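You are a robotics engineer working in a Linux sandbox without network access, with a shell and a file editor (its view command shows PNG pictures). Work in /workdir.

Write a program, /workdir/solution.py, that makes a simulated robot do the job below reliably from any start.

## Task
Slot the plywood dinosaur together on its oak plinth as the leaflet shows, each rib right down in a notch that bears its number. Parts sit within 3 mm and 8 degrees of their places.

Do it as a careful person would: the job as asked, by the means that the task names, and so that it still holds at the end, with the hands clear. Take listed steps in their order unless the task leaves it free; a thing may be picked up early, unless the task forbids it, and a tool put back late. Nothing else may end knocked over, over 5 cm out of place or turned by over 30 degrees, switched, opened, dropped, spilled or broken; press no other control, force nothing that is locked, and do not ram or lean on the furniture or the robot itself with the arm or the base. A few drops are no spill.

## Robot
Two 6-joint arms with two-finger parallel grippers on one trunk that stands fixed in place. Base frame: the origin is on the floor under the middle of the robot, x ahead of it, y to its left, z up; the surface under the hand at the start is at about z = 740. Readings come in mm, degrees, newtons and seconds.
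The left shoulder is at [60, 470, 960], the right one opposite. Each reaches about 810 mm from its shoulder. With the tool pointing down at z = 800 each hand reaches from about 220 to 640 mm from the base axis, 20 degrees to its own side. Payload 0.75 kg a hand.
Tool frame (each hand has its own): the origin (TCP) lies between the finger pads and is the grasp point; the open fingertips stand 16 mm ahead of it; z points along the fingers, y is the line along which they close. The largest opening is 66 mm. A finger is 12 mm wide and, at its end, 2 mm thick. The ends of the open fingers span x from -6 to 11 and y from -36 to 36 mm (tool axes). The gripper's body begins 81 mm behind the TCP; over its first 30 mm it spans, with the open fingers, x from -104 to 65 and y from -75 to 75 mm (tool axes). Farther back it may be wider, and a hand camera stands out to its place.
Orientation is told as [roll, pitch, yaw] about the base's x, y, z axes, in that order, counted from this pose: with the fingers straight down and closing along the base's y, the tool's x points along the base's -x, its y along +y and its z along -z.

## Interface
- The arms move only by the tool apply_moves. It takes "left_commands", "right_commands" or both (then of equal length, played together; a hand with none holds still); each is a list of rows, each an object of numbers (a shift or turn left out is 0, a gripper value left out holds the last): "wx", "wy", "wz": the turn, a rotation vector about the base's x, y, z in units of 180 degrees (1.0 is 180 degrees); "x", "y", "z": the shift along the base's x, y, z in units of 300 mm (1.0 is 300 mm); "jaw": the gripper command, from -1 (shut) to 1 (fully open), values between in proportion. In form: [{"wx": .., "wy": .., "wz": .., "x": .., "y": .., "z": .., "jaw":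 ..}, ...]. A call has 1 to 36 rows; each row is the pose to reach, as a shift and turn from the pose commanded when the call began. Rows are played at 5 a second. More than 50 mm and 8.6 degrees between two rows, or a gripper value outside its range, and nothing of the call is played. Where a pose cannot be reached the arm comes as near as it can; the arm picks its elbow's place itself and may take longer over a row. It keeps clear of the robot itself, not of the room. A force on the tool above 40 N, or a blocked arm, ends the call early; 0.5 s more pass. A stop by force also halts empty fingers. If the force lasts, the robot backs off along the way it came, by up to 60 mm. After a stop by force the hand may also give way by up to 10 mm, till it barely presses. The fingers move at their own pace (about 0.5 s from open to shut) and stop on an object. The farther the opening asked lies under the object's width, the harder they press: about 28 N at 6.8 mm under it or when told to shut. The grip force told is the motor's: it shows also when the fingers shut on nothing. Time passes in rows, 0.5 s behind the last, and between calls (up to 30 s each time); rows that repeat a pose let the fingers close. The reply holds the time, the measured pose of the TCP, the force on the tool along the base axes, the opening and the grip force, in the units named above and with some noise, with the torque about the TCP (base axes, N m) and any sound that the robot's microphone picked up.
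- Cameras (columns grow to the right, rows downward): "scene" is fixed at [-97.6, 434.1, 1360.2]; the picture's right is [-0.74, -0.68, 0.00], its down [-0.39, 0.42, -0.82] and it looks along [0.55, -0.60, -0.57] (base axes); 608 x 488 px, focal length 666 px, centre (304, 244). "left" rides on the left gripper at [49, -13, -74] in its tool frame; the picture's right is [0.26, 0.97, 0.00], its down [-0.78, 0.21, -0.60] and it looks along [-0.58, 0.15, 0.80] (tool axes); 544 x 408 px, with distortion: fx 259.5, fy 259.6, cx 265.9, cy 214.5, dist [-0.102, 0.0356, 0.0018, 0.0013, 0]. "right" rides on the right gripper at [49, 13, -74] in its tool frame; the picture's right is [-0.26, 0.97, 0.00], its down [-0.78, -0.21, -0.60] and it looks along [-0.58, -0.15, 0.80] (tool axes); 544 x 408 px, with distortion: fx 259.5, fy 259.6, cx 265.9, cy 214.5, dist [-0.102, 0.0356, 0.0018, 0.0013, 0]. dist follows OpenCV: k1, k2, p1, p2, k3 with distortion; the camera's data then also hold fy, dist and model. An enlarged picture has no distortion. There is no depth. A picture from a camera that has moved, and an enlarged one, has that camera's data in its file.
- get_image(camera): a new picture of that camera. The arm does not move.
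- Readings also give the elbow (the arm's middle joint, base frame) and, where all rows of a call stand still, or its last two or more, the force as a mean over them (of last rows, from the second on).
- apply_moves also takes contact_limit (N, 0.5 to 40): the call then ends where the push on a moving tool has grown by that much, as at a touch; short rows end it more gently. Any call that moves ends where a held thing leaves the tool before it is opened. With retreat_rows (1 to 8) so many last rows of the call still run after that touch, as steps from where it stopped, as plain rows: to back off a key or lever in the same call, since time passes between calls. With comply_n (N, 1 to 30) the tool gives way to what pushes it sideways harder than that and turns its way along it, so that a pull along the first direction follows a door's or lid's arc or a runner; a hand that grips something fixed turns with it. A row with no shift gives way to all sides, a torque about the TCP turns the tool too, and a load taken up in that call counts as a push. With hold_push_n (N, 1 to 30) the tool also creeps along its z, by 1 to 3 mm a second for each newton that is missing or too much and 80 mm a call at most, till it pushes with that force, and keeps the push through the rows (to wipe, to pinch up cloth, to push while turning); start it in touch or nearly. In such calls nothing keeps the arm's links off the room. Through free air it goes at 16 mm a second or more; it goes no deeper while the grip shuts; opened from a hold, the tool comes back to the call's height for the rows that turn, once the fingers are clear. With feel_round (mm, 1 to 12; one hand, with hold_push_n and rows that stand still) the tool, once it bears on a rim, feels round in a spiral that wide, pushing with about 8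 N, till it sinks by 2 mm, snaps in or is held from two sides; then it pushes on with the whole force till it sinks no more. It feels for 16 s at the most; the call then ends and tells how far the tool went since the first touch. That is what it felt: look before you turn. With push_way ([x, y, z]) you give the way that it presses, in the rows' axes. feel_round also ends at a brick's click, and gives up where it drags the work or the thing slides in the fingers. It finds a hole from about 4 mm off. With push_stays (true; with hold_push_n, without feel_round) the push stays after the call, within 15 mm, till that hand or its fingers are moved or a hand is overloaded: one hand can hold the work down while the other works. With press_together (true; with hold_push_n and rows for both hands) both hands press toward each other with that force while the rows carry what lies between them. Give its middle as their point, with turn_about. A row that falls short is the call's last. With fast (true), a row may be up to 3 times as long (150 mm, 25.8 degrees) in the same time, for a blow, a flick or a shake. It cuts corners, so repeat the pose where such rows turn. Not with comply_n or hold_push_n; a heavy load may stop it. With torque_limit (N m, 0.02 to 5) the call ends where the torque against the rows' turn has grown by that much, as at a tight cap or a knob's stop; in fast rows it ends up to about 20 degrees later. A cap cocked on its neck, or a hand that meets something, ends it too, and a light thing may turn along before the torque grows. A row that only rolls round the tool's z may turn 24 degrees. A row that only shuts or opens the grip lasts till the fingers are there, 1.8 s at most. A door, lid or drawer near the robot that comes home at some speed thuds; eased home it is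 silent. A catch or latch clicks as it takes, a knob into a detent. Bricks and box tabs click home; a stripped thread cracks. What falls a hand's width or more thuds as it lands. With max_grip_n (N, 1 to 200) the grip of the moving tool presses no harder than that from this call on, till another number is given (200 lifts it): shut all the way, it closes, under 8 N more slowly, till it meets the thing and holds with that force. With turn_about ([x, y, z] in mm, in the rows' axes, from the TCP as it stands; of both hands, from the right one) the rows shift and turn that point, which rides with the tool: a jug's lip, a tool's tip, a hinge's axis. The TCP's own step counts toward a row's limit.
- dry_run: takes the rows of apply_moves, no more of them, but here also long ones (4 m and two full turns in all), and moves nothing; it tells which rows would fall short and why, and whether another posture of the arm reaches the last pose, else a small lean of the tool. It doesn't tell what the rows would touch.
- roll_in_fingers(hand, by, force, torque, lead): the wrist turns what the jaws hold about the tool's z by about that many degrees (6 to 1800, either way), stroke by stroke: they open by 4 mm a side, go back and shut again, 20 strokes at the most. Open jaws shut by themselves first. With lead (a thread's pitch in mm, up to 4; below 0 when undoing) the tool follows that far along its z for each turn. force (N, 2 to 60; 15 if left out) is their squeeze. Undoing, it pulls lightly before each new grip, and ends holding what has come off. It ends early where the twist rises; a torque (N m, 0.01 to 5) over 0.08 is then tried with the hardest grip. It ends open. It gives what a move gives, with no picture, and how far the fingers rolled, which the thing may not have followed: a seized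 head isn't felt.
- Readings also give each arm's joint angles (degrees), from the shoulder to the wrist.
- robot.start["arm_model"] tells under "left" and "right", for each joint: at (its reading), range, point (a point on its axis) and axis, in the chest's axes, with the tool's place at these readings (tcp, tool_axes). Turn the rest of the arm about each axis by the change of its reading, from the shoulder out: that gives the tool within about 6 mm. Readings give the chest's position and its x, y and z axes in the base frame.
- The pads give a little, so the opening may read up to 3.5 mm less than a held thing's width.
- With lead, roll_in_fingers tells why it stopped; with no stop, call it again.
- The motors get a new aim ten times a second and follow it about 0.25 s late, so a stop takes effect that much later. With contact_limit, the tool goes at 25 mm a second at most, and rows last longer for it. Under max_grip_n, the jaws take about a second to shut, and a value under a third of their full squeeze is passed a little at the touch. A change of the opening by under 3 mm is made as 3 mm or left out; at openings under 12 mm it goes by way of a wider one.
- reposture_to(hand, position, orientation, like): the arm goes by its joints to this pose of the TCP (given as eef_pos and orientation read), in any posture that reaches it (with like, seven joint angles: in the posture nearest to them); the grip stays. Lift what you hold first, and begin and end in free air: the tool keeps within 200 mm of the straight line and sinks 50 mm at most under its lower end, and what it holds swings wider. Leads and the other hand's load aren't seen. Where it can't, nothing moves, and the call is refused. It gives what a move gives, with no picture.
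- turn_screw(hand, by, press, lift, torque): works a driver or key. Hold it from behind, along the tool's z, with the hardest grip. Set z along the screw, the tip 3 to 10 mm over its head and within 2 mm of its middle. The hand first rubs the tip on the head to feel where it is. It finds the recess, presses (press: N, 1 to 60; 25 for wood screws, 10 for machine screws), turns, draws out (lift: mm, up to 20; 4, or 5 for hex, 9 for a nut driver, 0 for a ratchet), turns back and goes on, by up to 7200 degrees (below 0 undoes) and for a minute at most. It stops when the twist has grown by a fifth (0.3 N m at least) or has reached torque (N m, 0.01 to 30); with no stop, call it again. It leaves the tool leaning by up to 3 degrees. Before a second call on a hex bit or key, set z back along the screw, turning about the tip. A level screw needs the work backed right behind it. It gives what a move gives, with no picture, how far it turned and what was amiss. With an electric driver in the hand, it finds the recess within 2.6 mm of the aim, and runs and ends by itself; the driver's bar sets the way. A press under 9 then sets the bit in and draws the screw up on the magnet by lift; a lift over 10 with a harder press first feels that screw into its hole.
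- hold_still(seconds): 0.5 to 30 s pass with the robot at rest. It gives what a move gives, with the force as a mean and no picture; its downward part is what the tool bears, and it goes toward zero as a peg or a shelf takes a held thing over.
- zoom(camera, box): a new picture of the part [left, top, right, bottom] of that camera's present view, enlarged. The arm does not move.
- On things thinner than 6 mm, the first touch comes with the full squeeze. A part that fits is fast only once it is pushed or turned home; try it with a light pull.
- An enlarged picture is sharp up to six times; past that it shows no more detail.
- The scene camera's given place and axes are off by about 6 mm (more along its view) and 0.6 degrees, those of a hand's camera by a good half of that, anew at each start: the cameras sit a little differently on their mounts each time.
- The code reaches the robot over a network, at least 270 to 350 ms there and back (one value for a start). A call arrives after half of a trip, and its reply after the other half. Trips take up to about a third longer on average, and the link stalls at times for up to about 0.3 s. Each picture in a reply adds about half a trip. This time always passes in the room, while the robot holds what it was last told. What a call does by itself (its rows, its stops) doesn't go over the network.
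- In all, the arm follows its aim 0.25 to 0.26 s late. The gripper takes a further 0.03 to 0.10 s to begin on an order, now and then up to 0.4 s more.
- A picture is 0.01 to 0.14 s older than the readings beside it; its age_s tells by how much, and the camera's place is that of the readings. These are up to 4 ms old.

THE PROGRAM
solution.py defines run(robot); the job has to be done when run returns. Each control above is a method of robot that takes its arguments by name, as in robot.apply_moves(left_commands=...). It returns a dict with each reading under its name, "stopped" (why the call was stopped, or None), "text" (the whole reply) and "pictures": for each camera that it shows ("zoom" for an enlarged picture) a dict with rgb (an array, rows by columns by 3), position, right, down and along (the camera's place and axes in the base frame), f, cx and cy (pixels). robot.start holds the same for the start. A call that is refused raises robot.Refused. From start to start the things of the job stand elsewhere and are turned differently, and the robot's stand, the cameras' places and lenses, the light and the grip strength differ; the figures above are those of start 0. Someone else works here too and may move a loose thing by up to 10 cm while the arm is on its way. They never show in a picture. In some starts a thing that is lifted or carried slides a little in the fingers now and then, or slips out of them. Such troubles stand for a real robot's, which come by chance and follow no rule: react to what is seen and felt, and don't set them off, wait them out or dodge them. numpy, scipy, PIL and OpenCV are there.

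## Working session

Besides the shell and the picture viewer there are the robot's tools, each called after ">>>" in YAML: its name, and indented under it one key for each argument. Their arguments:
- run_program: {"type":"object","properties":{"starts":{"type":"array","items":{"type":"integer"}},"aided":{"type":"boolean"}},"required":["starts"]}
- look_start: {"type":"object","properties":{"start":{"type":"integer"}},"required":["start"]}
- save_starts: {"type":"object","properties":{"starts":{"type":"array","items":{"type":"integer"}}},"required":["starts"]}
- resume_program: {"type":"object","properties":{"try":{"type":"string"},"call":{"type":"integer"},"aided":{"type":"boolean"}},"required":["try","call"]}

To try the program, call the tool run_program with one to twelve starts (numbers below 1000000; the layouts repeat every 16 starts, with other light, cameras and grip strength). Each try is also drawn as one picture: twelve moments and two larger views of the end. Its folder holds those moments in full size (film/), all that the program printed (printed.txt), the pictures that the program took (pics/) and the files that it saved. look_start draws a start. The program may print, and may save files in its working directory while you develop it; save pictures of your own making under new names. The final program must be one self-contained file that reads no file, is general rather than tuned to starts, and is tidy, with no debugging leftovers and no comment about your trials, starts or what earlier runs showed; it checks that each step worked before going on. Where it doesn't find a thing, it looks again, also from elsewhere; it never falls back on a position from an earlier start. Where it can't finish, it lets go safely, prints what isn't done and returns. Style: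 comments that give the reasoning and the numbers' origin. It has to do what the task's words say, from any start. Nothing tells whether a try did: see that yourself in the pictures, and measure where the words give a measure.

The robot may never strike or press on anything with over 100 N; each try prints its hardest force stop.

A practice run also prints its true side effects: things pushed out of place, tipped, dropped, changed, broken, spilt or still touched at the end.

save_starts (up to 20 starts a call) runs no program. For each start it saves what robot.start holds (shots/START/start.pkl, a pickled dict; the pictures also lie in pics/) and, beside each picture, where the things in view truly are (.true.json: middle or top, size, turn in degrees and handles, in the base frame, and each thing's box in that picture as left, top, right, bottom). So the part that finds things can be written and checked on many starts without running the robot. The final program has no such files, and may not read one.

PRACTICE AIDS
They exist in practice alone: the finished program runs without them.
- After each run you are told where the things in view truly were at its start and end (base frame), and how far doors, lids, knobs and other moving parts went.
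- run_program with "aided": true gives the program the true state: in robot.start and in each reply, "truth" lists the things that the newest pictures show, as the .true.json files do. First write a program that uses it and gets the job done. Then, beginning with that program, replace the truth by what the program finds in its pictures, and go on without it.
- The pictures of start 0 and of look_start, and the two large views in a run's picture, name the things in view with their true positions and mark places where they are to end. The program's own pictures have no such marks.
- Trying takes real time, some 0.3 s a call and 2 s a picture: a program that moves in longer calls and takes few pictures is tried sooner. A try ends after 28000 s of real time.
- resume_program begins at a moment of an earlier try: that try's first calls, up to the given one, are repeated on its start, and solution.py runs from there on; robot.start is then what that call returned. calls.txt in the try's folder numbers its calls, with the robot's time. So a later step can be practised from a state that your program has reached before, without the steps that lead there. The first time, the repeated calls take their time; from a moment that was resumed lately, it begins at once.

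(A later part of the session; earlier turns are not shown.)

```bash
cd /workdir; ls; wc -l src/* solution.py; cat build.sh; cat src/00_head.py src/10_solids.py src/20_kit.py
```

```text
__pycache__
build.sh
dev
dump.py
mont.py
pics
runs
shots
solution.py
src
src_v1
src_v2
start0
   101 src/00_head.py
   132 src/10_solids.py
    84 src/20_kit.py
   254 src/30_vision.py
   324 src/40_arm.py
   245 src/50_bench.py
   431 src/60_job.py
  1668 solution.py
  3239 total
#!/bin/bash
# ./build.sh [dev tail files]; without tails: the final program, with the #DEV lines left out
cd /workdir
if [ $# -eq 0 ]; then cat src/*.py | grep -v '#DEV' > solution.py; else cat src/*.py "$@" > solution.py; fi
python3 -m py_compile solution.py
"""Slots the plywood dinosaur together on its oak plinth, in the leaflet's order.

Lengths are in mm and poses are 4 x 4 matrices.
"""
import collections
import functools
import itertools

import cv2
import numpy as np
from scipy.optimize import least_squares, linear_sum_assignment
from scipy.spatial import ConvexHull
from scipy.spatial.transform import Rotation


class Trouble(Exception):
    """A step did not work; the text says what was seen or felt."""


# ---------------------------------------------------------------- poses

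def twist(six):
    """The pose made of a shift and a rotation vector."""
    pose = np.eye(4)
    pose[:3, :3] = cv2.Rodrigues(np.array(six[3:], float))[0]
    pose[:3, 3] = six[:3]
    return pose


def untwist(pose):
    return np.r_[pose[:3, 3], Rotation.from_matrix(pose[:3, :3]).as_rotvec()]


def shift(x=0.0, y=0.0, z=0.0):
    return twist([x, y, z, 0, 0, 0])


def turn(x=0.0, y=0.0, z=0.0):
    """A turn about the origin, as a rotation vector in degrees."""
    return twist(np.radians([0, 0, 0, x, y, z]))


def frame(origin, axes):
    """The pose with the given origin and (rounded) x, y and z axes."""
    u, _, v = np.linalg.svd(np.array(axes, float).T)
    pose = shift(*origin)
    pose[:3, :3] = u @ v
    return pose


def inverse(pose):
    back = np.eye(4)
    back[:3, :3] = pose[:3, :3].T
    back[:3, 3] = -pose[:3, 3] @ pose[:3, :3]
    return back


def place(pose, points):
    return np.asarray(points, float) @ pose[:3, :3].T + pose[:3, 3]


def step_to(goal, pose):
    """The shift and turn, along the outer axes, that take pose to goal."""
    return np.r_[goal[:3, 3] - pose[:3, 3], untwist(goal @ inverse(pose))[3:]]


def stepped(pose, six):
    return shift(*(pose[:3, 3] + six[:3])) @ twist(np.r_[0, 0, 0, six[3:]]) @ shift(*-pose[:3, 3]) @ pose


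def apart(one, other):
    """How far two poses differ: mm and degrees."""
    six = step_to(one, other)
    return np.linalg.norm(six[:3]), np.degrees(np.linalg.norm(six[3:]))


def line(start, end, mm, degrees):
    """Poses from start (left out) to end, at most so many mm and degrees apart."""
    count = int(np.ceil(max(np.max(np.divide(apart(start, end), (mm, degrees))), 1)))
    six = step_to(end, start)
    return [stepped(start, six * (k + 1) / count) for k in range(count)]


def passing(corners):
    """Poses along straight lines through the corners, close enough to show up what is in the way."""
    return [pose for start, end in zip(corners, corners[1:]) for pose in line(start, end, 40, 20)]


def heading(pose):
    """The direction of a pose's x axis over the table, in degrees."""
    return np.degrees(np.arctan2(pose[1, 0], pose[0, 0]))


def leeway(mm, degrees, pivot=np.eye(4)):
    """How a body may be off: standard deviations along and about the axes of a pivot in it,
    as a matrix that turns unit errors into twists of the body."""
    axes = pivot[:3, :3]
    carry = np.block([[axes, np.cross(pivot[:3, 3], axes.T).T], [np.zeros((3, 3)), axes]])
    return carry * np.r_[np.broadcast_to(mm, 3), np.radians(np.broadcast_to(degrees, 3))]


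# ---------------------------------------------------------------- solids and bodies

BACKDROP, FACE, CUT, STAINED, HOLE, OAK, OAK_SIDE, RIM, BLACK = range(9)
# How the materials look beside the grey table, measured in hand camera pictures as logarithms:
# brightness, red over green, green over blue. Differences of these ignore light and colour cast.
LOOKS = np.array([[0, 0, 0], [-.2, .17, .36], [.15, .16, .34], [-.7, .18, .15], [-1.2, .18, .2],
                  [-.2, .28, .34], [-.8, .27, .32], [-.3, .16, .32], [-1.2, 0, 0]])


def dotted(segments, pitch):
    """Points along straight edges, and the edges' directions there."""
    points, tangents = [], []
    for start, end in segments:
        length = np.linalg.norm(end - start)
        count = max(1, round(length / pitch))
        points += [start + (end - start) * (k + .5) / count for k in range(count)]
        tangents += [(end - start) / length] * count
    return np.array(points), np.array(tangents)


class Board:
    """A board cut to an outline. It stands in the x-z plane, or lies flat with its top at z = 0."""

    def __init__(self, outline, thickness, flat=False, holes=(), face=FACE, side=CUT, pitch=2.0):
        self.axes = np.eye(3) if flat else np.array([[1., 0, 0], [0, 0, -1], [0, 1, 0]])
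        low, high = (-thickness, 0) if flat else (-thickness / 2, thickness / 2)
        self.outline, self.face, self.side = np.array(outline, float), face, side
        self.sides = np.roll(self.outline, -1, 0) - self.outline
        self.holes = np.array(holes, float).reshape(-1, 2, 2)
        self.box = np.array([[*self.outline.min(0), low], [*self.outline.max(0), high]])
        rings = [np.c_[self.outline, np.full(len(self.outline), level)] for level in (low, high)]
        rings += [np.array([(a, b, high), (c, b, high), (c, d, high), (a, d, high)])
                  for (a, b), (c, d) in self.holes]
        rings = [ring @ self.axes.T for ring in rings]
        self.corners = np.vstack(rings[:2])
        segments = [pair for ring in rings for pair in zip(ring, np.roll(ring, -1, 0))]
        self.points, self.tangents = dotted(segments + list(zip(*rings[:2])), pitch)
        self.skin = np.vstack([self.corners, self.points])

    def outside(self, points):
        """About how far points lie outside (below zero: inside)."""
        points = points @ self.axes
        beyond = np.maximum(self.box[0] - points, points - self.box[1])
        far = beyond.max(1)
        near = np.flatnonzero(far < 15)
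        away = points[near, None, :2] - self.outline
        share = np.clip((away * self.sides).sum(2) / (self.sides ** 2).sum(1), 0, 1)
        rim = np.linalg.norm(away - share[..., None] * self.sides, axis=2).min(1)
        # A point is within the outline if an odd number of sides pass on its right.
        share = away[..., 1] / (self.sides[:, 1] + 1e-12)
        inside = ((share >= 0) & (share < 1) & (away[..., 0] < share * self.sides[:, 0])).sum(1) % 2 == 1
        far[near] = np.maximum(np.where(inside, -rim, rim), beyond[near, 2])
        return far

    def cast(self, origin, rays):
        """Where rays from the origin first hit: depth (in ray lengths), facet and material."""
        depth, facet, material = np.full(len(rays), np.inf), *np.zeros((2, len(rays)), int)
        origin, rays = origin @ self.axes, rays @ self.axes + 1e-12
        slabs = (self.box[:, None] - origin) / rays
        enter, leave = np.maximum(slabs.min(0), 0), slabs.max(0)
        near = np.flatnonzero(enter.max(1) < leave.min(1))
        rays, enter, leave = rays[near], enter[near, 2:], leave[near, 2:]
        away = self.outline - origin[:2]
        slant = rays[:, :1] * self.sides[:, 1] - rays[:, 1:2] * self.sides[:, 0] + 1e-12
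        reach = (away[:, 0] * self.sides[:, 1] - away[:, 1] * self.sides[:, 0]) / slant
        share = (away[:, 0] * rays[:, 1:2] - away[:, 1] * rays[:, :1]) / slant
        crossed = (share >= 0) & (share < 1)
        # An odd number of crossings before the ray enters the board's plane: it lands on the face.
        on_face = (crossed & (reach < enter)).sum(1) % 2 == 1
        reach = np.where(crossed & (reach >= enter) & (reach < leave), reach, np.inf)
        spot = (origin[:2] + enter * rays[:, :2])[:, None]
        in_hole = ((spot > self.holes[:, 0]) & (spot < self.holes[:, 1])).all(2).any(1)
        depth[near] = np.where(on_face, enter[:, 0], reach.min(1))
        facet[near] = np.where(on_face, -1, reach.argmin(1))
        material[near] = np.where(on_face, np.where(in_hole, HOLE, self.face), self.side)
        return depth, facet, material


class Lump:
    """A convex piece of a black gripper. Only the edges listed are known well enough to be fitted."""

    def __init__(self, corners, edges=()):
        self.corners = np.array(corners, float)
        self.planes = np.unique(ConvexHull(self.corners).equations.round(6), axis=0)
        self.points, self.tangents = (dotted(self.corners[list(edges)], 1.0) if edges
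                                      else np.zeros((2, 0, 3)))
        self.skin = np.vstack([self.corners, dotted(itertools.combinations(self.corners, 2), 15)[0]])

    def outside(self, points):
        """About how far points lie outside (below zero: inside)."""
        return (points @ self.planes[:, :3].T + self.planes[:, 3]).max(-1)

    def cast(self, origin, rays):
        slant = rays @ self.planes[:, :3].T + 1e-12
        reach = -(self.planes[:, :3] @ origin + self.planes[:, 3]) / slant
        enter = np.where(slant < 0, reach, -np.inf).max(1)
        leave = np.where(slant > 0, reach, np.inf).min(1)
        depth = np.where((enter < leave) & (enter > 0), enter, np.inf)
        return depth, np.zeros(len(rays), int), np.full(len(rays), BLACK)


class Body:
    """A solid (or a bare frame) with its pose in its parent; without a parent, in the room."""

    def __init__(self, solid=None, local=np.eye(4), parent=None, name=""):
        self.solid, self.local, self.parent, self.name = solid, local, parent, name

    @property
    def pose(self):
        return self.local if self.parent is None else self.parent.pose @ self.local

    def rides_on(self, other):
        return self is other or (self.parent is not None and self.parent.rides_on(other))

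    def hang_on(self, parent):
        """Changes the parent without moving."""
        self.local = self.pose if parent is None else inverse(parent.pose) @ self.pose
        self.parent = parent


def corners_of(bodies):
    return np.vstack([place(body.pose, body.solid.corners) for body in bodies])


def clearance(bodies, others):
    """About how far some bodies stay from others (below zero: they collide)."""
    if not others:
        return np.inf
    points = np.vstack([place(body.pose, body.solid.skin) for body in others])
    return min(body.solid.outside(place(inverse(body.pose), points)).min() for body in bodies)


# ---------------------------------------------------------------- the kit, as measured in close-ups

PLY = 6.0            # thickness of every part
SLOT = 3.3           # half the width of every slot and notch
LEG_PITCH = 66.0     # mortises, and the notches under the backbone, from the middle
SUNK = 12.0          # depth of the racks' slots and of the mortises
FLIP = turn(z=180)   # all parts but the backbone look the same when turned round
RACK_SLOTS = np.arange(-120, 121, 30)
SLOTS = [shift(x, 0, -SUNK) @ turn(z=90) for x in RACK_SLOTS]   # how the parts stand in a rack
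# The backbone's notches from head to tail, for ribs 1 to 7, ribs 7 to 1 and the two spikes.
NOTCHES = np.r_[np.arange(-143, 144, 22), 169, 195]
RISE = [29, 34, 41, 49.4, 57.4, 63.75, 67.1]
FLOORS = np.r_[RISE, RISE[::-1], 23.8, 21.4]
TOOTH = 11.0         # height of the teeth over the notches' floors


def mirrored(half):
    return [*half, *[(-x, z) for x, z in half[::-1] if x > 0]]


def oblong(x, y):
    return [(-x, -y), (x, -y), (x, y), (-x, y)]


def rib_outline(size):
    width, slot, crest = 16 + 5 * size, 18 + 6 * size, 23 + 3 * size
    neck, plate = slot + 14, 9.5 + size / 2
    return mirrored([(0, neck + crest), (plate, neck + .66 * crest), (plate, neck + .36 * crest), (7, neck),
                     (.55 * width, neck - 4), (.9 * width, 19 + 5 * size), (width, 9 + 3 * size),
                     (.62 * width + 7.1, 0), (.62 * width - 1.4, 0), (.65 * width - 1.5, 2 + 3 * size),
                     (.43 * width, 5 + 5 * size), (5.4, slot - 13), (SLOT, slot - 10), (SLOT, slot)])


def backbone_outline():
    def notch(at, floor, fore, aft, way):
        return [(at - 6, fore), (at - SLOT, fore - 3 * way), (at - SLOT, floor),
                (at + SLOT, floor), (at + SLOT, aft - 3 * way), (at + 6, aft)]

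    def back(at):
        return np.interp(at, np.r_[-166, NOTCHES, 212], np.r_[34.5, FLOORS + TOOTH, 30])

    points = [(-217.5, 21), (-200.8, 34.5), (-182.8, 39), (-166.3, 34.5)]
    for at, floor in zip(NOTCHES, FLOORS):
        points += notch(at, floor, back(at - 6), back(at + 6), 1)
    points += [(212, 30), (236, 37.5), (216, 15.3), (192, 7), (169, 8.7), (143, 11.3), (121, 14), (99, 17)]
    belly = [(77, 20.5), *notch(LEG_PITCH, 34, 23.3, 21.7, -1)[::-1], (55, 24.5), (33, 28.2), (11, 30)]
    points += mirrored(belly) + [(-99, 17), (-121, 14), (-143, 11.3), (-166.8, 8.3)]
    return points + [(-178.8, 2.5), (-208.8, .5), (-211.5, 7), (-195.5, 11.3), (-215.5, 12.3)]


SHAPES = {f"rib {size}": Board(rib_outline(size), PLY) for size in range(1, 8)}
SHAPES["leg frame"] = Board(mirrored([(SLOT, 88), (SLOT, 97), (5.8, 100), (20, 100), (34, 86), (40, 58), (38, 12),
                                      (37, 0), (21, 0), (20, 12), (22, 48), (14, 66), (0, 70)]), PLY)
SHAPES["spike"] = Board(mirrored([(8, 38), (27.7, 62), (15, 22), (15, 0), (5.4, 0), (5.4, 9), (SLOT, 12), (SLOT, 22)]),
                        PLY)
BACKBONE = Board(backbone_outline(), PLY)
PLINTH = Board(mirrored([(148, -60), (160, -48), (160, 48), (148, 60)]), 22, True,
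               [((x - 3.5, y - 9.5), (x + 3.5, y + 9.5)) for x, y in oblong(LEG_PITCH, 29)], OAK, OAK_SIDE, 3)
RACK = Board(oblong(140, 55), 18, True, [((x - 3.4, -46), (x + 3.4, 46)) for x in RACK_SLOTS], STAINED, RIM, 3)
STAND = Board(oblong(85, 25), 6, True, (), STAINED, RIM, 3)
UPRIGHT = Board([(-24, 0), (24, 0), (16, 45), (-16, 45)], PLY, face=STAINED)

# The gripper in its tool frame. A finger is given for y > 0, with its pad at y = 0.
TIP = 16.0
PAD = shift(3.6, 0, TIP)   # midway between the fingers' ends


def sections(*levels):
    """The corners of oblong cross sections, each given as z, its range of x and its range of y."""
    return [(x, y, z) for z, across, thick in levels for y in thick for x in across]


FINGER = [Lump(sections((TIP, (-1.36, 8.65), (0, 1.56)), (-14, (-11.8, 14.6), (2.85, 15.1))),
               [(0, 1), (2, 3), (0, 2), (1, 3), (0, 4), (1, 5), (2, 6), (3, 7)]),
          Lump(sections((-14, (-11.8, 14.6), (2.85, 15.1)), (-33, (-20, 18.5), (4.5, 23.5)))),
          Lump(sections((-33, (-20, 18.5), (4.5, 23.5)), (-50, (-29, 27), (6.5, 26)), (-75, (-22, 18), (7, 26))))]
GRIPPER = [Lump(sections((near, across, (-half, half)), (far, across, (-half, half))))
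           for near, far, across, half in ((-75, -102, (-26, 18), 75),      # rail
                                           (-75, -96, (18, 65), 25),        # camera
                                           (-95, -142, (-120, -26), 25),    # housing opposite the camera
                                           (-102, -230, (-42, 25), 38))]    # wrist
LIMB = Lump(sections((0, (-40, 40), (-40, 40)), (300, (-40, 40), (-40, 40))))   # forearm or upper arm, along z
```

```bash
cd /workdir; cat src/30_vision.py src/40_arm.py
```

```text
# ---------------------------------------------------------------- seeing

def channels(rgb):
    """Brightness, red over green and green over blue, as logarithms (the 6 calms dark pixels)."""
    return np.log(rgb + 6) @ np.float32([[1 / 3, 1, 0], [1 / 3, -1, 1], [1 / 3, 0, -1]])


def sample(image, pixels):
    return cv2.remap(image, pixels.astype(np.float32), None, cv2.INTER_LINEAR, borderMode=cv2.BORDER_REPLICATE)


class View:
    """An undistorted picture, the camera that took it and the grippers as they stood then."""

    def __init__(self, picture, camera, grippers):
        self.rgb = np.float32(picture["rgb"])
        self.focus, self.centre = picture["f"], np.array([picture["cx"], picture["cy"]]) - .5
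        self.camera, self.grippers = camera, grippers

    def pixels(self, points):
        return points[..., :2] / np.maximum(points[..., 2:], 1) * self.focus + self.centre

    def rays(self, pixels):
        return np.c_[(pixels - self.centre) / self.focus, np.ones(len(pixels))]

    def within(self, pixels):
        return ((pixels > 3) & (pixels < np.array(self.rgb.shape[1::-1]) - 4)).all(-1)

    def cast(self, bodies, rays):
        """Depth, body, facet and material of what each ray meets first."""
        found = [np.full(len(rays), np.inf), *np.zeros((3, len(rays)), int)]
        for number, body in enumerate([*bodies, *self.grippers]):
            eye = inverse(body.pose) @ self.camera.pose
            depth, facet, material = body.solid.cast(eye[:3, 3], rays @ eye[:3, :3].T)
            nearer = depth < found[0]
            found = [np.where(nearer, new, old) for new, old in zip((depth, number + 1, facet, material), found)]
        return found


class Edges:
    """Points on the edges of some bodies that a view should show, with the materials on both sides."""

    def __init__(self, view, scene, bodies, room=2.0):
        poses = [inverse(view.camera.pose) @ body.pose for body in bodies]
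        self.view, self.bodies = view, bodies
        self.owner = np.concatenate([np.full(len(body.solid.points), k) for k, body in enumerate(bodies)])
        self.points = np.vstack([place(pose, body.solid.points) for pose, body in zip(poses, bodies)])
        self.along = np.vstack([body.solid.tangents @ pose[:3, :3].T for pose, body in zip(poses, bodies)])
        self.pixels = view.pixels(self.points)
        self.keep((self.points[:, 2] > 20) & view.within(self.pixels))
        self.keep(view.cast(scene, self.points)[0] > 1 - .15 / self.points[:, 2])
        self.along = view.pixels(self.points + .1 * self.along) - self.pixels
        length = np.linalg.norm(self.along, axis=1) + 1e-9
        self.along /= length[:, None]
        self.across = self.along[:, ::-1] * (1, -1)
        beside = np.vstack([self.pixels + self.across * offset for offset in (-room, -.05, .05, room)])
        _, body, facet, material = (found.reshape(4, -1) for found in view.cast(scene, view.rays(beside)))
        self.sides = material[1:3].T
        # An edge between two pieces of plywood shows only by its shading, so it is a weak witness.
        self.clear = (material[1] != material[2]) & ~np.isin(self.sides, (FACE, CUT)).all(1)
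        self.keep((material[0] == material[1]) & (material[2] == material[3])
                  & (self.clear | (body[1] != body[2]) | (facet[1] != facet[2]))
                  & (self.sides != BLACK).any(1) & (length * self.points[:, 2] / view.focus > .025))

    def keep(self, chosen):
        for name, value in vars(self).items():
            if isinstance(value, np.ndarray):
                setattr(self, name, value[chosen])

    def slopes(self, free):
        """Pixels by which each edge moves across itself per unit error of the free bodies."""
        x, y, z = self.points.T
        pull = np.c_[self.across, -(self.across[:, 0] * x + self.across[:, 1] * y) / z]
        pull *= (self.view.focus / z)[:, None]
        blocks = []
        for body, spread in free.items():
            pose = inverse(self.view.camera.pose) @ body.pose
            local = pull @ pose[:3, :3]
            carried = np.array([owner.rides_on(body) for owner in self.bodies], int)[self.owner]
            sign = carried - self.view.camera.rides_on(body)
            blocks.append(np.c_[local, np.cross(place(inverse(pose), self.points), local)] @ spread * sign[:, None])
        return np.hstack(blocks)

    def profile(self, reach, pitch):
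        """How much each place across each edge looks like that edge (0 to 1), and its steepness there."""
        pad = round(2.5 / pitch)
        offsets = np.arange(-reach / pitch - pad, reach / pitch + pad + 1) * pitch
        spots = self.pixels[:, None] + self.across[:, None] * offsets[:, None]
        rgb = sum(sample(self.view.rgb, spots + self.along[:, None] * side) for side in (-1.2, 0, 1.2)) / 3

        def at(*steps):
            return sum(rgb[:, pad + k:len(offsets) - pad + k] for k in steps) / len(steps)

        jump = channels(at(pad, pad - 1)) - channels(at(-pad, 1 - pad))
        wanted = (LOOKS[self.sides[:, 1]] - LOOKS[self.sides[:, 0]])[:, None]
        # Brightness changes with shading, most of all on upright parts and behind them. Deep shade
        # takes on the colour of the wood around, and blur takes away up to half the colour.
        light = np.where(np.isin(self.sides, (BACKDROP, FACE, CUT)).any(1), .5, .35)[:, None]
        tint = np.select([(self.sides == BLACK).any(1), (self.sides == HOLE).any(1)], [.15, .09], .04)[:, None]
        miss, colour = jump[..., 1:] - .85 * wanted[..., 1:], .25 * wanted[..., 1:]
        doubt = tint ** 2 + (.08 * jump[..., 0] * (self.sides != BACKDROP).all(1)[:, None]) ** 2
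        misfit = (miss ** 2).sum(2) - (miss * colour).sum(2) ** 2 / (doubt + (colour ** 2).sum(2))
        misfit = misfit / doubt + ((jump[..., 0] - wanted[..., 0]) / light) ** 2
        # A clear edge must also show a good part of its contrast, the right way round.
        keen = wanted / np.dstack(np.broadcast_arrays(light ** 2, doubt, doubt))
        contrast = (jump * keen).sum(2) / ((wanted * keen).sum(2) + 1e-9)
        contrast = np.where(self.clear[:, None], np.clip(2.5 * contrast - .25, 0, 1), 1)
        one = round(1 / pitch)
        slope = (at(one) - at(-one)) / (rgb.mean(1, keepdims=True) + 6)
        steep = np.sqrt(slope.mean(2) ** 2 + 6 * slope.var(2))
        likeness = np.exp(-misfit / 4) * contrast * steep ** 2 / (steep ** 2 + .1 ** 2)
        return likeness * self.view.within(spots[:, pad:len(offsets) - pad]), steep

    def matches(self, reach):
        """The three likeliest places of each edge within reach: offsets in pixels, and scores."""
        likeness, steep = self.profile(reach + .5, .5)
        before, here, after = steep[:, :-2], steep[:, 1:-1], steep[:, 2:]
        score = np.where((here > before) & (here >= after), likeness[:, 1:-1], 0)
        bend = np.minimum(before - 2 * here + after, -1e-6)
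        offset = np.arange(-reach, reach + .1, .5) + np.clip(.25 * (before - after) / bend, -.5, .5)
        best = np.argsort(-score, 1)[:, :3]
        return np.take_along_axis(offset, best, 1), np.take_along_axis(score, best, 1)

    def found(self):
        """Which edges show in place: within a pixel or, in close-ups, 0.5 mm, the thickness of the outer ply."""
        offsets, scores = self.matches(4)
        allowed = np.maximum(1.25, .5 * self.view.focus / self.points[:, 2:])
        return ((np.abs(offsets) <= allowed) & (scores > .15)).any(1)


def visible_edges(views, scene, bodies, room=2.0):
    return [edges for edges in (Edges(view, scene, bodies, room) for view in views) if len(edges.owner)]


def support(views, scene, bodies):
    """Of the clear edge points that the views should show: the share that is found, and their number."""
    found = [hit for edges in visible_edges(views, scene, bodies) for hit in edges.found()[edges.clear]]
    return sum(found) / max(len(found), 1), len(found)


def weakest_support(view, scene, bodies, root):
    """The support of the edges that would show a shift of the root along its x, or its y, whichever is
    less. A long thing that is pushed along itself keeps most of its edges, but not those. To keep
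    a handful of points from deciding, 30 more are counted as found."""
    edges = Edges(view, scene, bodies)
    if not edges.clear.any():
        return 0
    weights = (edges.slopes({root: leeway(1, 0)})[:, :2] * edges.points[:, 2:] / view.focus)[edges.clear] ** 2
    return ((edges.found()[edges.clear] @ weights + 30) / (weights.sum(0) + 30)).min()


def nudge(free, errors):
    for (body, spread), part in zip(free.items(), errors.reshape(len(free), -1)):
        body.local = body.local @ twist(spread @ part)


def rough_errors(views, scene, bodies, free):
    """Searches the whole leeway for the errors that put most clear edges on likely places."""
    reach, slopes, tables = 70, [], []
    for edges in visible_edges(views, scene, bodies, room=3.0):
        edges.keep(np.flatnonzero(edges.clear)[::1 + edges.clear.sum() // 300])
        if len(edges.owner):
            slopes.append(edges.slopes(free))
            tables.append(np.float32(edges.profile(reach, 1)[0]))
    if not slopes:
        return np.zeros(6 * len(free))
    slopes, table = np.vstack(slopes), np.vstack(tables)
    chance = np.random.default_rng(0)
    trials = chance.normal(size=(6000, slopes.shape[1]))
    # The best trials breed, in ever narrower steps and with ever less allowance in pixels.
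    for allowance, scatter in ((4, .3), (3, .2), (2, .12), (1, .07), (1, .04), (1, 0)):
        eased = cv2.GaussianBlur(cv2.dilate(table, np.ones((1, 2 * allowance + 1))), (0, 1), allowance)
        columns = np.clip(np.rint(trials @ slopes.T).astype(int) + reach, 0, 2 * reach)
        merit = eased[np.arange(len(table)), columns].mean(1) - .003 * (trials ** 2).sum(1)
        trials = np.repeat(trials[np.argsort(-merit)[:30]], 70, 0)
        trials[1:] += chance.normal(size=trials[1:].shape) * scatter
    return trials[0]


def fit(views, scene, bodies, free, search=False):
    """Moves the free bodies (a dict of their leeways) till the edges of bodies lie on those in the views.
    Returns the information gained, in the leeways' units."""
    total = np.zeros(6 * len(free))
    gained = np.zeros((len(total), len(total)))
    if search:
        total = rough_errors(views, scene, bodies, free)
        nudge(free, total)
    for reach in (8, 4, 3):
        seen = visible_edges(views, scene, bodies)
        if not seen:
            break
        slopes = np.vstack([edges.slopes(free) for edges in seen])
        offsets, scores = (np.vstack(part) for part in zip(*(edges.matches(reach) for edges in seen)))
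        scores *= np.where(np.concatenate([edges.clear for edges in seen]), 1, .3 * (reach < 8))[:, None]
        errors = np.zeros(len(total))
        # Each point leans to the match nearest to the present guess; far matches fade out step by step.
        for width in np.geomspace(.6 * reach, max(.5, reach / 6), 8):
            lean = scores * np.exp(-.5 * ((offsets - (slopes @ errors)[:, None]) / width) ** 2)
            trust = lean.sum(1) + 1e-9
            weight = .3 * scores[:, 0] * trust / (trust + .1)
            gained = slopes.T @ (slopes * weight[:, None])
            wish = slopes.T @ (weight * (lean * offsets).sum(1) / trust)
            errors = np.linalg.solve(gained + np.eye(len(total)), wish - total)
        nudge(free, errors)
        total = total + errors
    return gained


def wood_map(view, materials):
    """Per pixel, how much it looks like one of the materials."""
    looks = channels(cv2.GaussianBlur(view.rgb, (0, 0), 1.2))
    # Wood is yellower than all else, so the least yellow third of the lit pixels shows the cast of grey.
    lit = looks[looks[..., 0] > np.percentile(looks[..., 0], 40)]
    looks -= np.median(lit[lit[:, 2] <= np.percentile(lit[:, 2], 33)], 0)
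    misfit = (((looks[..., None, :] - LOOKS) / (.4, .05, .08)) ** 2).sum(-1)
    odds = np.exp(-misfit / 2) + 1e-4 * (np.arange(len(LOOKS)) == BACKDROP)
    odds[..., [HOLE, OAK_SIDE, RIM]] = 0
    return np.float32(odds[..., list(materials)].sum(-1) / odds.sum(-1))


def likely_places(view, bodies, materials, headings, around):
    """Poses on the table, within 300 mm of a point, where a patch of the materials has the plan of
    the bodies: the best, and up to two that are nearly as good. The first body carries the others."""
    cell, start = 3.0, bodies[0].pose
    height = start[2, 3]
    x, y = np.meshgrid(*(middle + np.arange(-450, 450, cell) for middle in around[:2]))
    points = place(inverse(view.camera.pose), np.dstack([x, y, np.full_like(x, height)]))
    pixels = view.pixels(points)
    shown = view.within(pixels) & (points[..., 2] > 50)
    shown[shown] = view.cast([], points[shown])[0] > 1
    wood = sample(wood_map(view, materials), pixels)
    found = []
    for angle in headings:
        plan = np.zeros((181, 181), np.uint8)
        for body in bodies:
            corners = place(turn(z=angle) @ inverse(start) @ body.pose, body.solid.corners)
            for ring in np.split(np.int32(np.rint(corners[:, :2] / cell)) + 90, 2):
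                cv2.fillPoly(plan, [ring], 1)
        rim = np.float32(cv2.dilate(plan, np.ones((13, 13))) - cv2.dilate(plan, np.ones((3, 3))))
        merit = (cv2.filter2D((wood - .2) * shown, -1, np.float32(plan / plan.sum()), borderType=0)
                 - cv2.filter2D(wood * shown, -1, rim / rim.sum(), borderType=0))
        merit[np.hypot(x - around[0], y - around[1]) > 300] = -1
        for _ in range(3):
            top = np.unravel_index(merit.argmax(), merit.shape)
            found.append((merit[top], shift(x[top], y[top], height) @ turn(z=angle)))
            merit[np.hypot(x - x[top], y - y[top]) < 60] = -1
    found.sort(key=lambda entry: -entry[0])
    best = []
    for merit, pose in found:
        if merit > max(.15, .8 * found[0][0]) and all(max(apart(pose, other)) > 30 for other in best):
            best.append(pose)
    return best[:3]


# ---------------------------------------------------------------- the arms

DOWN = turn(y=180)   # fingers straight down, closing along y, the camera on the side of -x
JOINTS = [0, 1, 3, 4, 5, 6]   # the third of the seven readings is a dummy
HAND = 216.0         # from the wrist's centre to the fingertips
# Upper arm and forearm add up to 606 mm. This much leaves the elbow bent by 22 degrees; nearer to
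# straight, making up for sag and friction would ask for poses out of reach.
REACH = 595.0
UPPER_ARM, FOREARM = 306.0, 300.0
CRANK = np.radians(11.2)   # by this the upper arm stands ahead of the shoulder's reading


class Stopped(Trouble):
    """An arm has met with too much force, or could not go on."""


class Dropped(Trouble):
    """The fingers have lost their part."""


def pointing(yaw=0.0, lean=0.0):
    """The tool turned about the vertical, with its wrist leaning to the camera's side."""
    return turn(z=yaw) @ turn(y=-lean) @ DOWN
< truncated lines 278-296 >
...h) * np.cos(bearing), np.sin(pitch) * np.sin(bearing), np.cos(pitch)])


def wrist_of(pose):
    return place(pose, (0, 0, TIP - HAND))


def gripper_bodies(hand, gap):
    fingers = [Body(lump, shift(y=way * gap / 2) @ np.diag([1, way, 1, 1]), hand)
               for lump in FINGER for way in (1, -1)]
    return fingers + [Body(lump, np.eye(4), hand) for lump in GRIPPER]


def gripper_at(pose, gap):
    return gripper_bodies(Body(None, pose), gap)


def camera_pose(picture):
    return frame(picture["position"], [picture[axis] for axis in ("right", "down", "along")])


class Arm:
    """An arm that is told and tells true poses: it makes up for the errors of its readings and for friction."""

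    def __init__(self, robot, side):
        self.robot, self.side, self.partner = robot, side, None
        self.way = 1 if side == "left" else -1
        start = robot.start
        model, chest = start["arm_model"][side], frame(start["chest position"], start["chest axes"])
        self.zero, self.limits = np.radians(model["at"])[JOINTS], np.radians(model["range"])[JOINTS]
        self.pivots = place(chest, np.array(model["point"])[JOINTS])
        self.axes = np.array(model["axis"])[JOINTS] @ chest[:3, :3].T
        self.axes /= np.linalg.norm(self.axes, axis=1, keepdims=True)
        self.tool = chest @ frame(model["tcp"], model["tool_axes"])
        # The readings' errors: zeros of the joints, a twist of the base, a twist of the tool.
        self.errors = np.zeros(18)
        # Friction stops each joint short of its aim by its play, on the side toward which it was last
        # dragged. The sag is what the tool misses beyond that.
        self.play, self.dragged, self.sag = np.zeros((3, 6))
        self.lens = start["pictures"][side]
        self.held, self.mount = None, np.eye(4)
        self.read(start)
        self.aim = self.reading
        self.mount = self.told_mount = inverse(self.reading) @ camera_pose(self.lens)
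        self.rebuild()

    def chain(self, angles):
        """The tool's pose as it would be read at these joint angles, and its Jacobian."""
        pose, pivots, axes = np.eye(4), [], []
        for pivot, axis, angle in zip(self.pivots, self.axes, angles - self.zero):
            pivots.append(place(pose, pivot))
            axes.append(pose[:3, :3] @ axis)
            joint = twist([0, 0, 0, *axis * angle])
            joint[:3, 3] = pivot - joint[:3, :3] @ pivot
            pose = pose @ joint
        pose = pose @ self.tool
        return pose, np.hstack([np.cross(axes, pose[:3, 3] - pivots), axes]).T

    def unchain(self, pose, angles):
        """The joint angles near the given ones at which pose would be read, or None."""
        scale = np.repeat([1, 200], 3)   # a turn counts as the way of the wrist, 200 mm behind the TCP
        for _ in range(40):
            reached, slopes = self.chain(angles)
            miss, slopes = step_to(pose, reached) * scale, slopes * scale[:, None]
            if np.abs(miss).max() < .01:
                return angles
            change = np.linalg.solve(slopes.T @ slopes + 4 * np.eye(6), slopes.T @ miss)
            angles = angles + change / max(1, np.abs(change).max() / .3)
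        return None

    def true_pose(self, angles):
        return twist(self.errors[6:12]) @ self.chain(angles + self.errors[:6])[0] @ twist(self.errors[12:])

    def posture(self, pose):
        """The bearing of the wrist from the shoulder, and how far upper arm and forearm are bent from
        upright. They are nearly alike in length, so each leaves the line to the wrist by the same angle."""
        way = wrist_of(pose) - self.pivots[1]
        bend = np.arccos(min(np.linalg.norm(way) / (UPPER_ARM + FOREARM), 1))
        pitch = np.arctan2(np.hypot(*way[:2]), way[2])
        return np.arctan2(way[1], way[0]), pitch - bend, pitch + bend

    def eased(self, pose):
        """The pose, leaned by as little as brings it within reach, with the shoulder 2 degrees
        and the wrist 5 degrees short of their limits."""
        base, limits = twist(self.errors[6:12]), self.limits[:, 1] + self.errors[:6]
        lowest = limits[1] + CRANK - np.radians(2)
        pose = drawn_in(inverse(base) @ pose, self.pivots[1], REACH)
        for _ in range(3):
            bearing, upper, fore = self.posture(pose)
            if upper > lowest:
                pose = drawn_in(pose, self.pivots[1] + UPPER_ARM * direction(bearing, lowest), FOREARM)
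            pose = leaned(pose, direction(bearing, fore), limits[4] - np.radians(5))
        return base @ pose

    def angles_for(self, pose):
        """Joint readings for a true pose (eased), with the elbow up and the wrist bent downward; or None."""
        bare = inverse(twist(self.errors[6:12])) @ self.eased(pose) @ inverse(twist(self.errors[12:]))
        (bearing, upper, fore), sense = self.posture(bare), np.sign(self.axes[0, 2])
        angles = np.r_[sense * bearing, upper - CRANK, fore - upper + CRANK, 0, 0, 0]
        wrist = (inverse(self.chain(angles)[0]) @ bare)[:3, :3]
        angles[3:] = (sense * np.arctan2(wrist[1, 2], wrist[0, 2]), np.arctan2(np.hypot(*wrist[:2, 2]), wrist[2, 2]),
                      sense * np.arctan2(wrist[2, 1], -wrist[2, 0]))
        angles = self.unchain(bare, angles)
        if angles is None:
            return None
        angles = angles - self.errors[:6]
        return angles if ((angles > self.limits[:, 0] + .02) & (angles < self.limits[:, 1] - .02)).all() else None

    def reaches(self, pose, ease=.01):
        """Whether the arm gets there, eased by so many degrees at most. A wrist that is bent by
        under 15 degrees does not count: small moves would swing it round."""
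        if apart(self.eased(pose), pose)[1] > ease:
            return False
        angles = self.angles_for(pose)
        return angles is not None and angles[4] > np.radians(15)

    def works_at(self, pose, ease=.01):
        """Whether the arm gets there, and from there straight up to 1050 mm, which clears the model."""
        return self.reaches(pose, ease) and self.reaches(shift(z=max(1050 - pose[2, 3], 0)) @ pose, ease + 30)

    def limb_at(self, pose, gap):
        """The gripper at a pose (eased), then the forearm and the upper arm."""
        pose = self.eased(pose)
        bearing, upper, fore = self.posture(pose)
        elbow = shift(*self.pivots[1] + UPPER_ARM * direction(bearing, upper)) @ turn(z=np.degrees(bearing))
        return gripper_at(pose, gap) + [Body(LIMB, elbow @ turn(y=pitch)) for pitch in np.degrees([fore, upper + np.pi])]

    def read(self, reply):
        reading = shift(*reply[f"{self.side}_eef_pos"])
        reading[:3, :3] = Rotation.from_euler("xyz", reply[f"{self.side}_orientation"], True).as_matrix()
        self.angles = np.radians(reply[f"{self.side}_joint angles"])[JOINTS]
        self.gap = reply[f"{self.side}_finger_gap"]
        self.note(reading @ DOWN)

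    def note(self, reading):
        """Takes in the tool's pose, which is read more finely than the joints are."""
        fine = self.unchain(reading, self.angles)
        self.reading, self.angles = reading, self.angles if fine is None else fine
        self.rebuild()

    def rebuild(self):
        """Sets up the gripper's bodies anew, so that earlier views keep theirs."""
        self.hand = Body(None, self.true_pose(self.angles))
        self.camera = Body(None, self.mount, self.hand)
        self.bodies = gripper_bodies(self.hand, self.gap)
        if self.held:
            self.held.parent = self.hand

    @property
    def pose(self):
        return self.hand.pose

    def plan(self, goals, pace):
        """Joint angles along straight lines through the goals."""
        path, at = [], self.pose
        for goal in goals:
            for pose in line(at, goal, pace, 7):
                angles = self.angles_for(pose)
                if angles is None:
                    raise Trouble(f"the {self.side} arm cannot reach {pose[:3, 3].round()}")
                path.append(angles)
            at = goal
        return path

    def send(self, aims, gap=None, **options):
        """Plays poses, given as the robot reads them, as rows."""
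        poses = [pose for start, end in zip([self.aim, *aims], aims) for pose in line(start, end, 48, 8.4)]
        for first in range(0, len(poses), 36):
            rows = []
            for pose in poses[first:first + 36]:
                six = step_to(pose, self.aim) / np.repeat([300, np.pi], 3)
                rows.append(dict(zip(("x", "y", "z", "wx", "wy", "wz"), map(float, six))))
                if gap is not None:
                    rows[-1]["jaw"] = gap / 33 - 1
            reply = self.robot.apply_moves(**{f"{self.side}_commands": rows}, **options)
            self.aim = pose
            self.read(reply)
            self.partner.read(reply)
            # A call that is stopped or falls short leaves the robot's own aim where the arm is.
            stop = reply["stopped"] or next((text for name, text in reply.items() if "out of reach" in name), None)
            if stop:
                self.aim, self.dragged, self.sag = self.reading, np.zeros(6), np.zeros(6)
            if self.held and self.gap < PLY / 2:
                raise Dropped(f"the {self.side} hand has lost the {self.held.name}")
            if stop:
                raise Stopped(f"the {self.side} arm was stopped: {stop}")

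    def led(self, angles):
        """The aim that leaves the joints at these angles, but for the sag. The shoulder's
        friction grows with its load, and so with how far out the wrist is."""
        load = np.ones(6)
        load[1] = np.linalg.norm((wrist_of(self.chain(angles)[0]) - self.pivots[0])[:2]) / 500
        return angles + self.play * load * self.dragged

    def follow(self, path, gap=None):
        """Goes through joint angles. The aim of each joint leads by its play,
        so that joints which turn back start with the others."""
        aims = []
        for last, angles in zip([self.angles, *path], path):
            self.dragged = np.clip(self.dragged + (angles - last) / np.radians(.06), -1, 1)
            for point in ([angles] if aims else [last, angles]):
                aims.append(stepped(self.chain(self.led(point))[0], self.sag))
        self.send(aims, gap)

    def move(self, *goals, pace=40, gap=None, touching=False):
        """Goes through true poses, pace mm a row, and eases off at the end so as not to overshoot.
        Unless something may be touched, what is left of the way corrects the sag."""
        *path, last, end = self.angles, *self.plan(goals, pace)
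        self.follow([*path, last][1:] + [last + share * (end - last) for share in (.6, .9, 1)], gap)
        if not touching:
            self.expect(goals[-1])
            self.sag = step_to(self.aim, self.chain(self.led(self.angles))[0])

    def expect(self, goal):
        """Sag and friction leave the tool about a centimetre off; 30 mm or 10 degrees mean it is held up."""
        if np.any(np.greater(apart(self.eased(goal), self.pose), (30, 10))):
            raise Stopped(f"the {self.side} arm is held up on its way to {goal[:3, 3].round()}")

    def settle(self, goal, way, point, within):
        """Runs in along a short way till a point, given in the tool's frame, stops within so many mm
        of that line. Friction leaves a joint anywhere in its play unless it always comes from the same
        side, so every joint takes a run-up; then runs differ by only 0.7 mm, and each corrects the next."""
        end, start = (self.plan([pose], np.inf)[-1] for pose in (goal, shift(*np.negative(way)) @ goal))
        run = np.copysign(np.maximum(np.abs(end - start), np.radians([.25, .6, .8, .4, .6, .4])), end - start)
        for gain in [.8] + [.5] * 9:
            self.follow([end - share * run for share in (1, 1, .75, .5, .25, 0, 0)])
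            self.expect(goal)
            miss = place(self.eased(goal), point) - place(self.pose, point)
            print(" %.1f" % np.linalg.norm(miss), end="")  #DEV
            if np.linalg.norm(np.cross(miss, way)) < within * np.linalg.norm(way) and np.linalg.norm(miss) < 2:
                return
            self.sag += gain * step_to(self.chain(end)[0], self.reading)

    def step(self, way):
        """Shifts the aim, 6 mm a row at most. While the arm goes on in the same direction, friction
        stays as it is and the tool follows within 0.5 mm, unless it meets something."""
        aims = line(self.aim, shift(*way) @ self.aim, 6, 1)
        self.send(aims + aims[-1:])

    def find_play(self):
        """Turns all joints forth and back in free air, and sees how far they lag."""
        start, lags = self.angles, []
        for way in (-1, 1, -1):
            angles = start + way * np.radians([1, 2.5, -2.5, 1.5, 1.5, 1.5])
            self.send(line(self.aim, self.chain(angles)[0], 5, 2))
            lags.append(angles - self.angles)
        self.play, self.dragged = np.ones(6), np.ones(6)
        self.play = np.abs(lags[2] - lags[1]) / 2 / (self.led(start) - start)
        # Part of the lag fades at rest, most of all in the light joints. And too little lead
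        # only leaves a joint short, while too much makes it turn back once more.
        self.play *= (.7, .9, .45, .6, .3, .5)
        self.dragged = np.sign(angles - start)
        self.sag = step_to(self.aim, self.chain(self.led(self.angles))[0])

    def grip(self, gap, force=200):
        """Sets the opening and the most that the fingers may press; the arm holds still meanwhile.
        The jolt of the pads on a part that cannot give way may stop the first call."""
        try:
            self.send([self.aim] * 3, gap, max_grip_n=force)
        except Stopped:
            self.send([self.aim] * 3, gap, max_grip_n=force)

    def box_around(self, points):
        """The part of the camera's picture that shows the points, in the picture's own shape."""
        lens, size = self.lens, np.array(self.lens["rgb"].shape[1::-1], float)
        local = place(inverse(self.camera.pose), points)
        flat = np.clip(local[:, :2] / np.maximum(local[:, 2:], 20), -1.3, 1.3)
        square = (flat ** 2).sum(1, keepdims=True)
        bent = flat * (1 + lens["dist"][0] * square + lens["dist"][1] * square ** 2)
        pixels = np.clip(bent * lens["f"] + (lens["cx"], lens["cy"]), 0, size)
        span = size * np.clip((np.ptp(pixels, axis=0) / size).max() + .08, 1 / 6, 1)
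        corner = np.clip((pixels.min(0) + pixels.max(0) - span) / 2, 0, size - span)
        return [*corner, *(corner + span)]

    def looking_at(self, point, height, yaw, lean):
        """The tool's pose, at a height, that has a point amid the picture's half that the fingers leave free."""
        pose = shift(z=height) @ pointing(yaw, lean)
        camera = pose @ self.mount
        sight = camera[:3, :3] @ (0, -.36, .93)
        seen = camera[:3, 3] + sight * (point[2] - camera[2, 3]) / sight[2]
        return shift(*(point - seen)) @ pose
```

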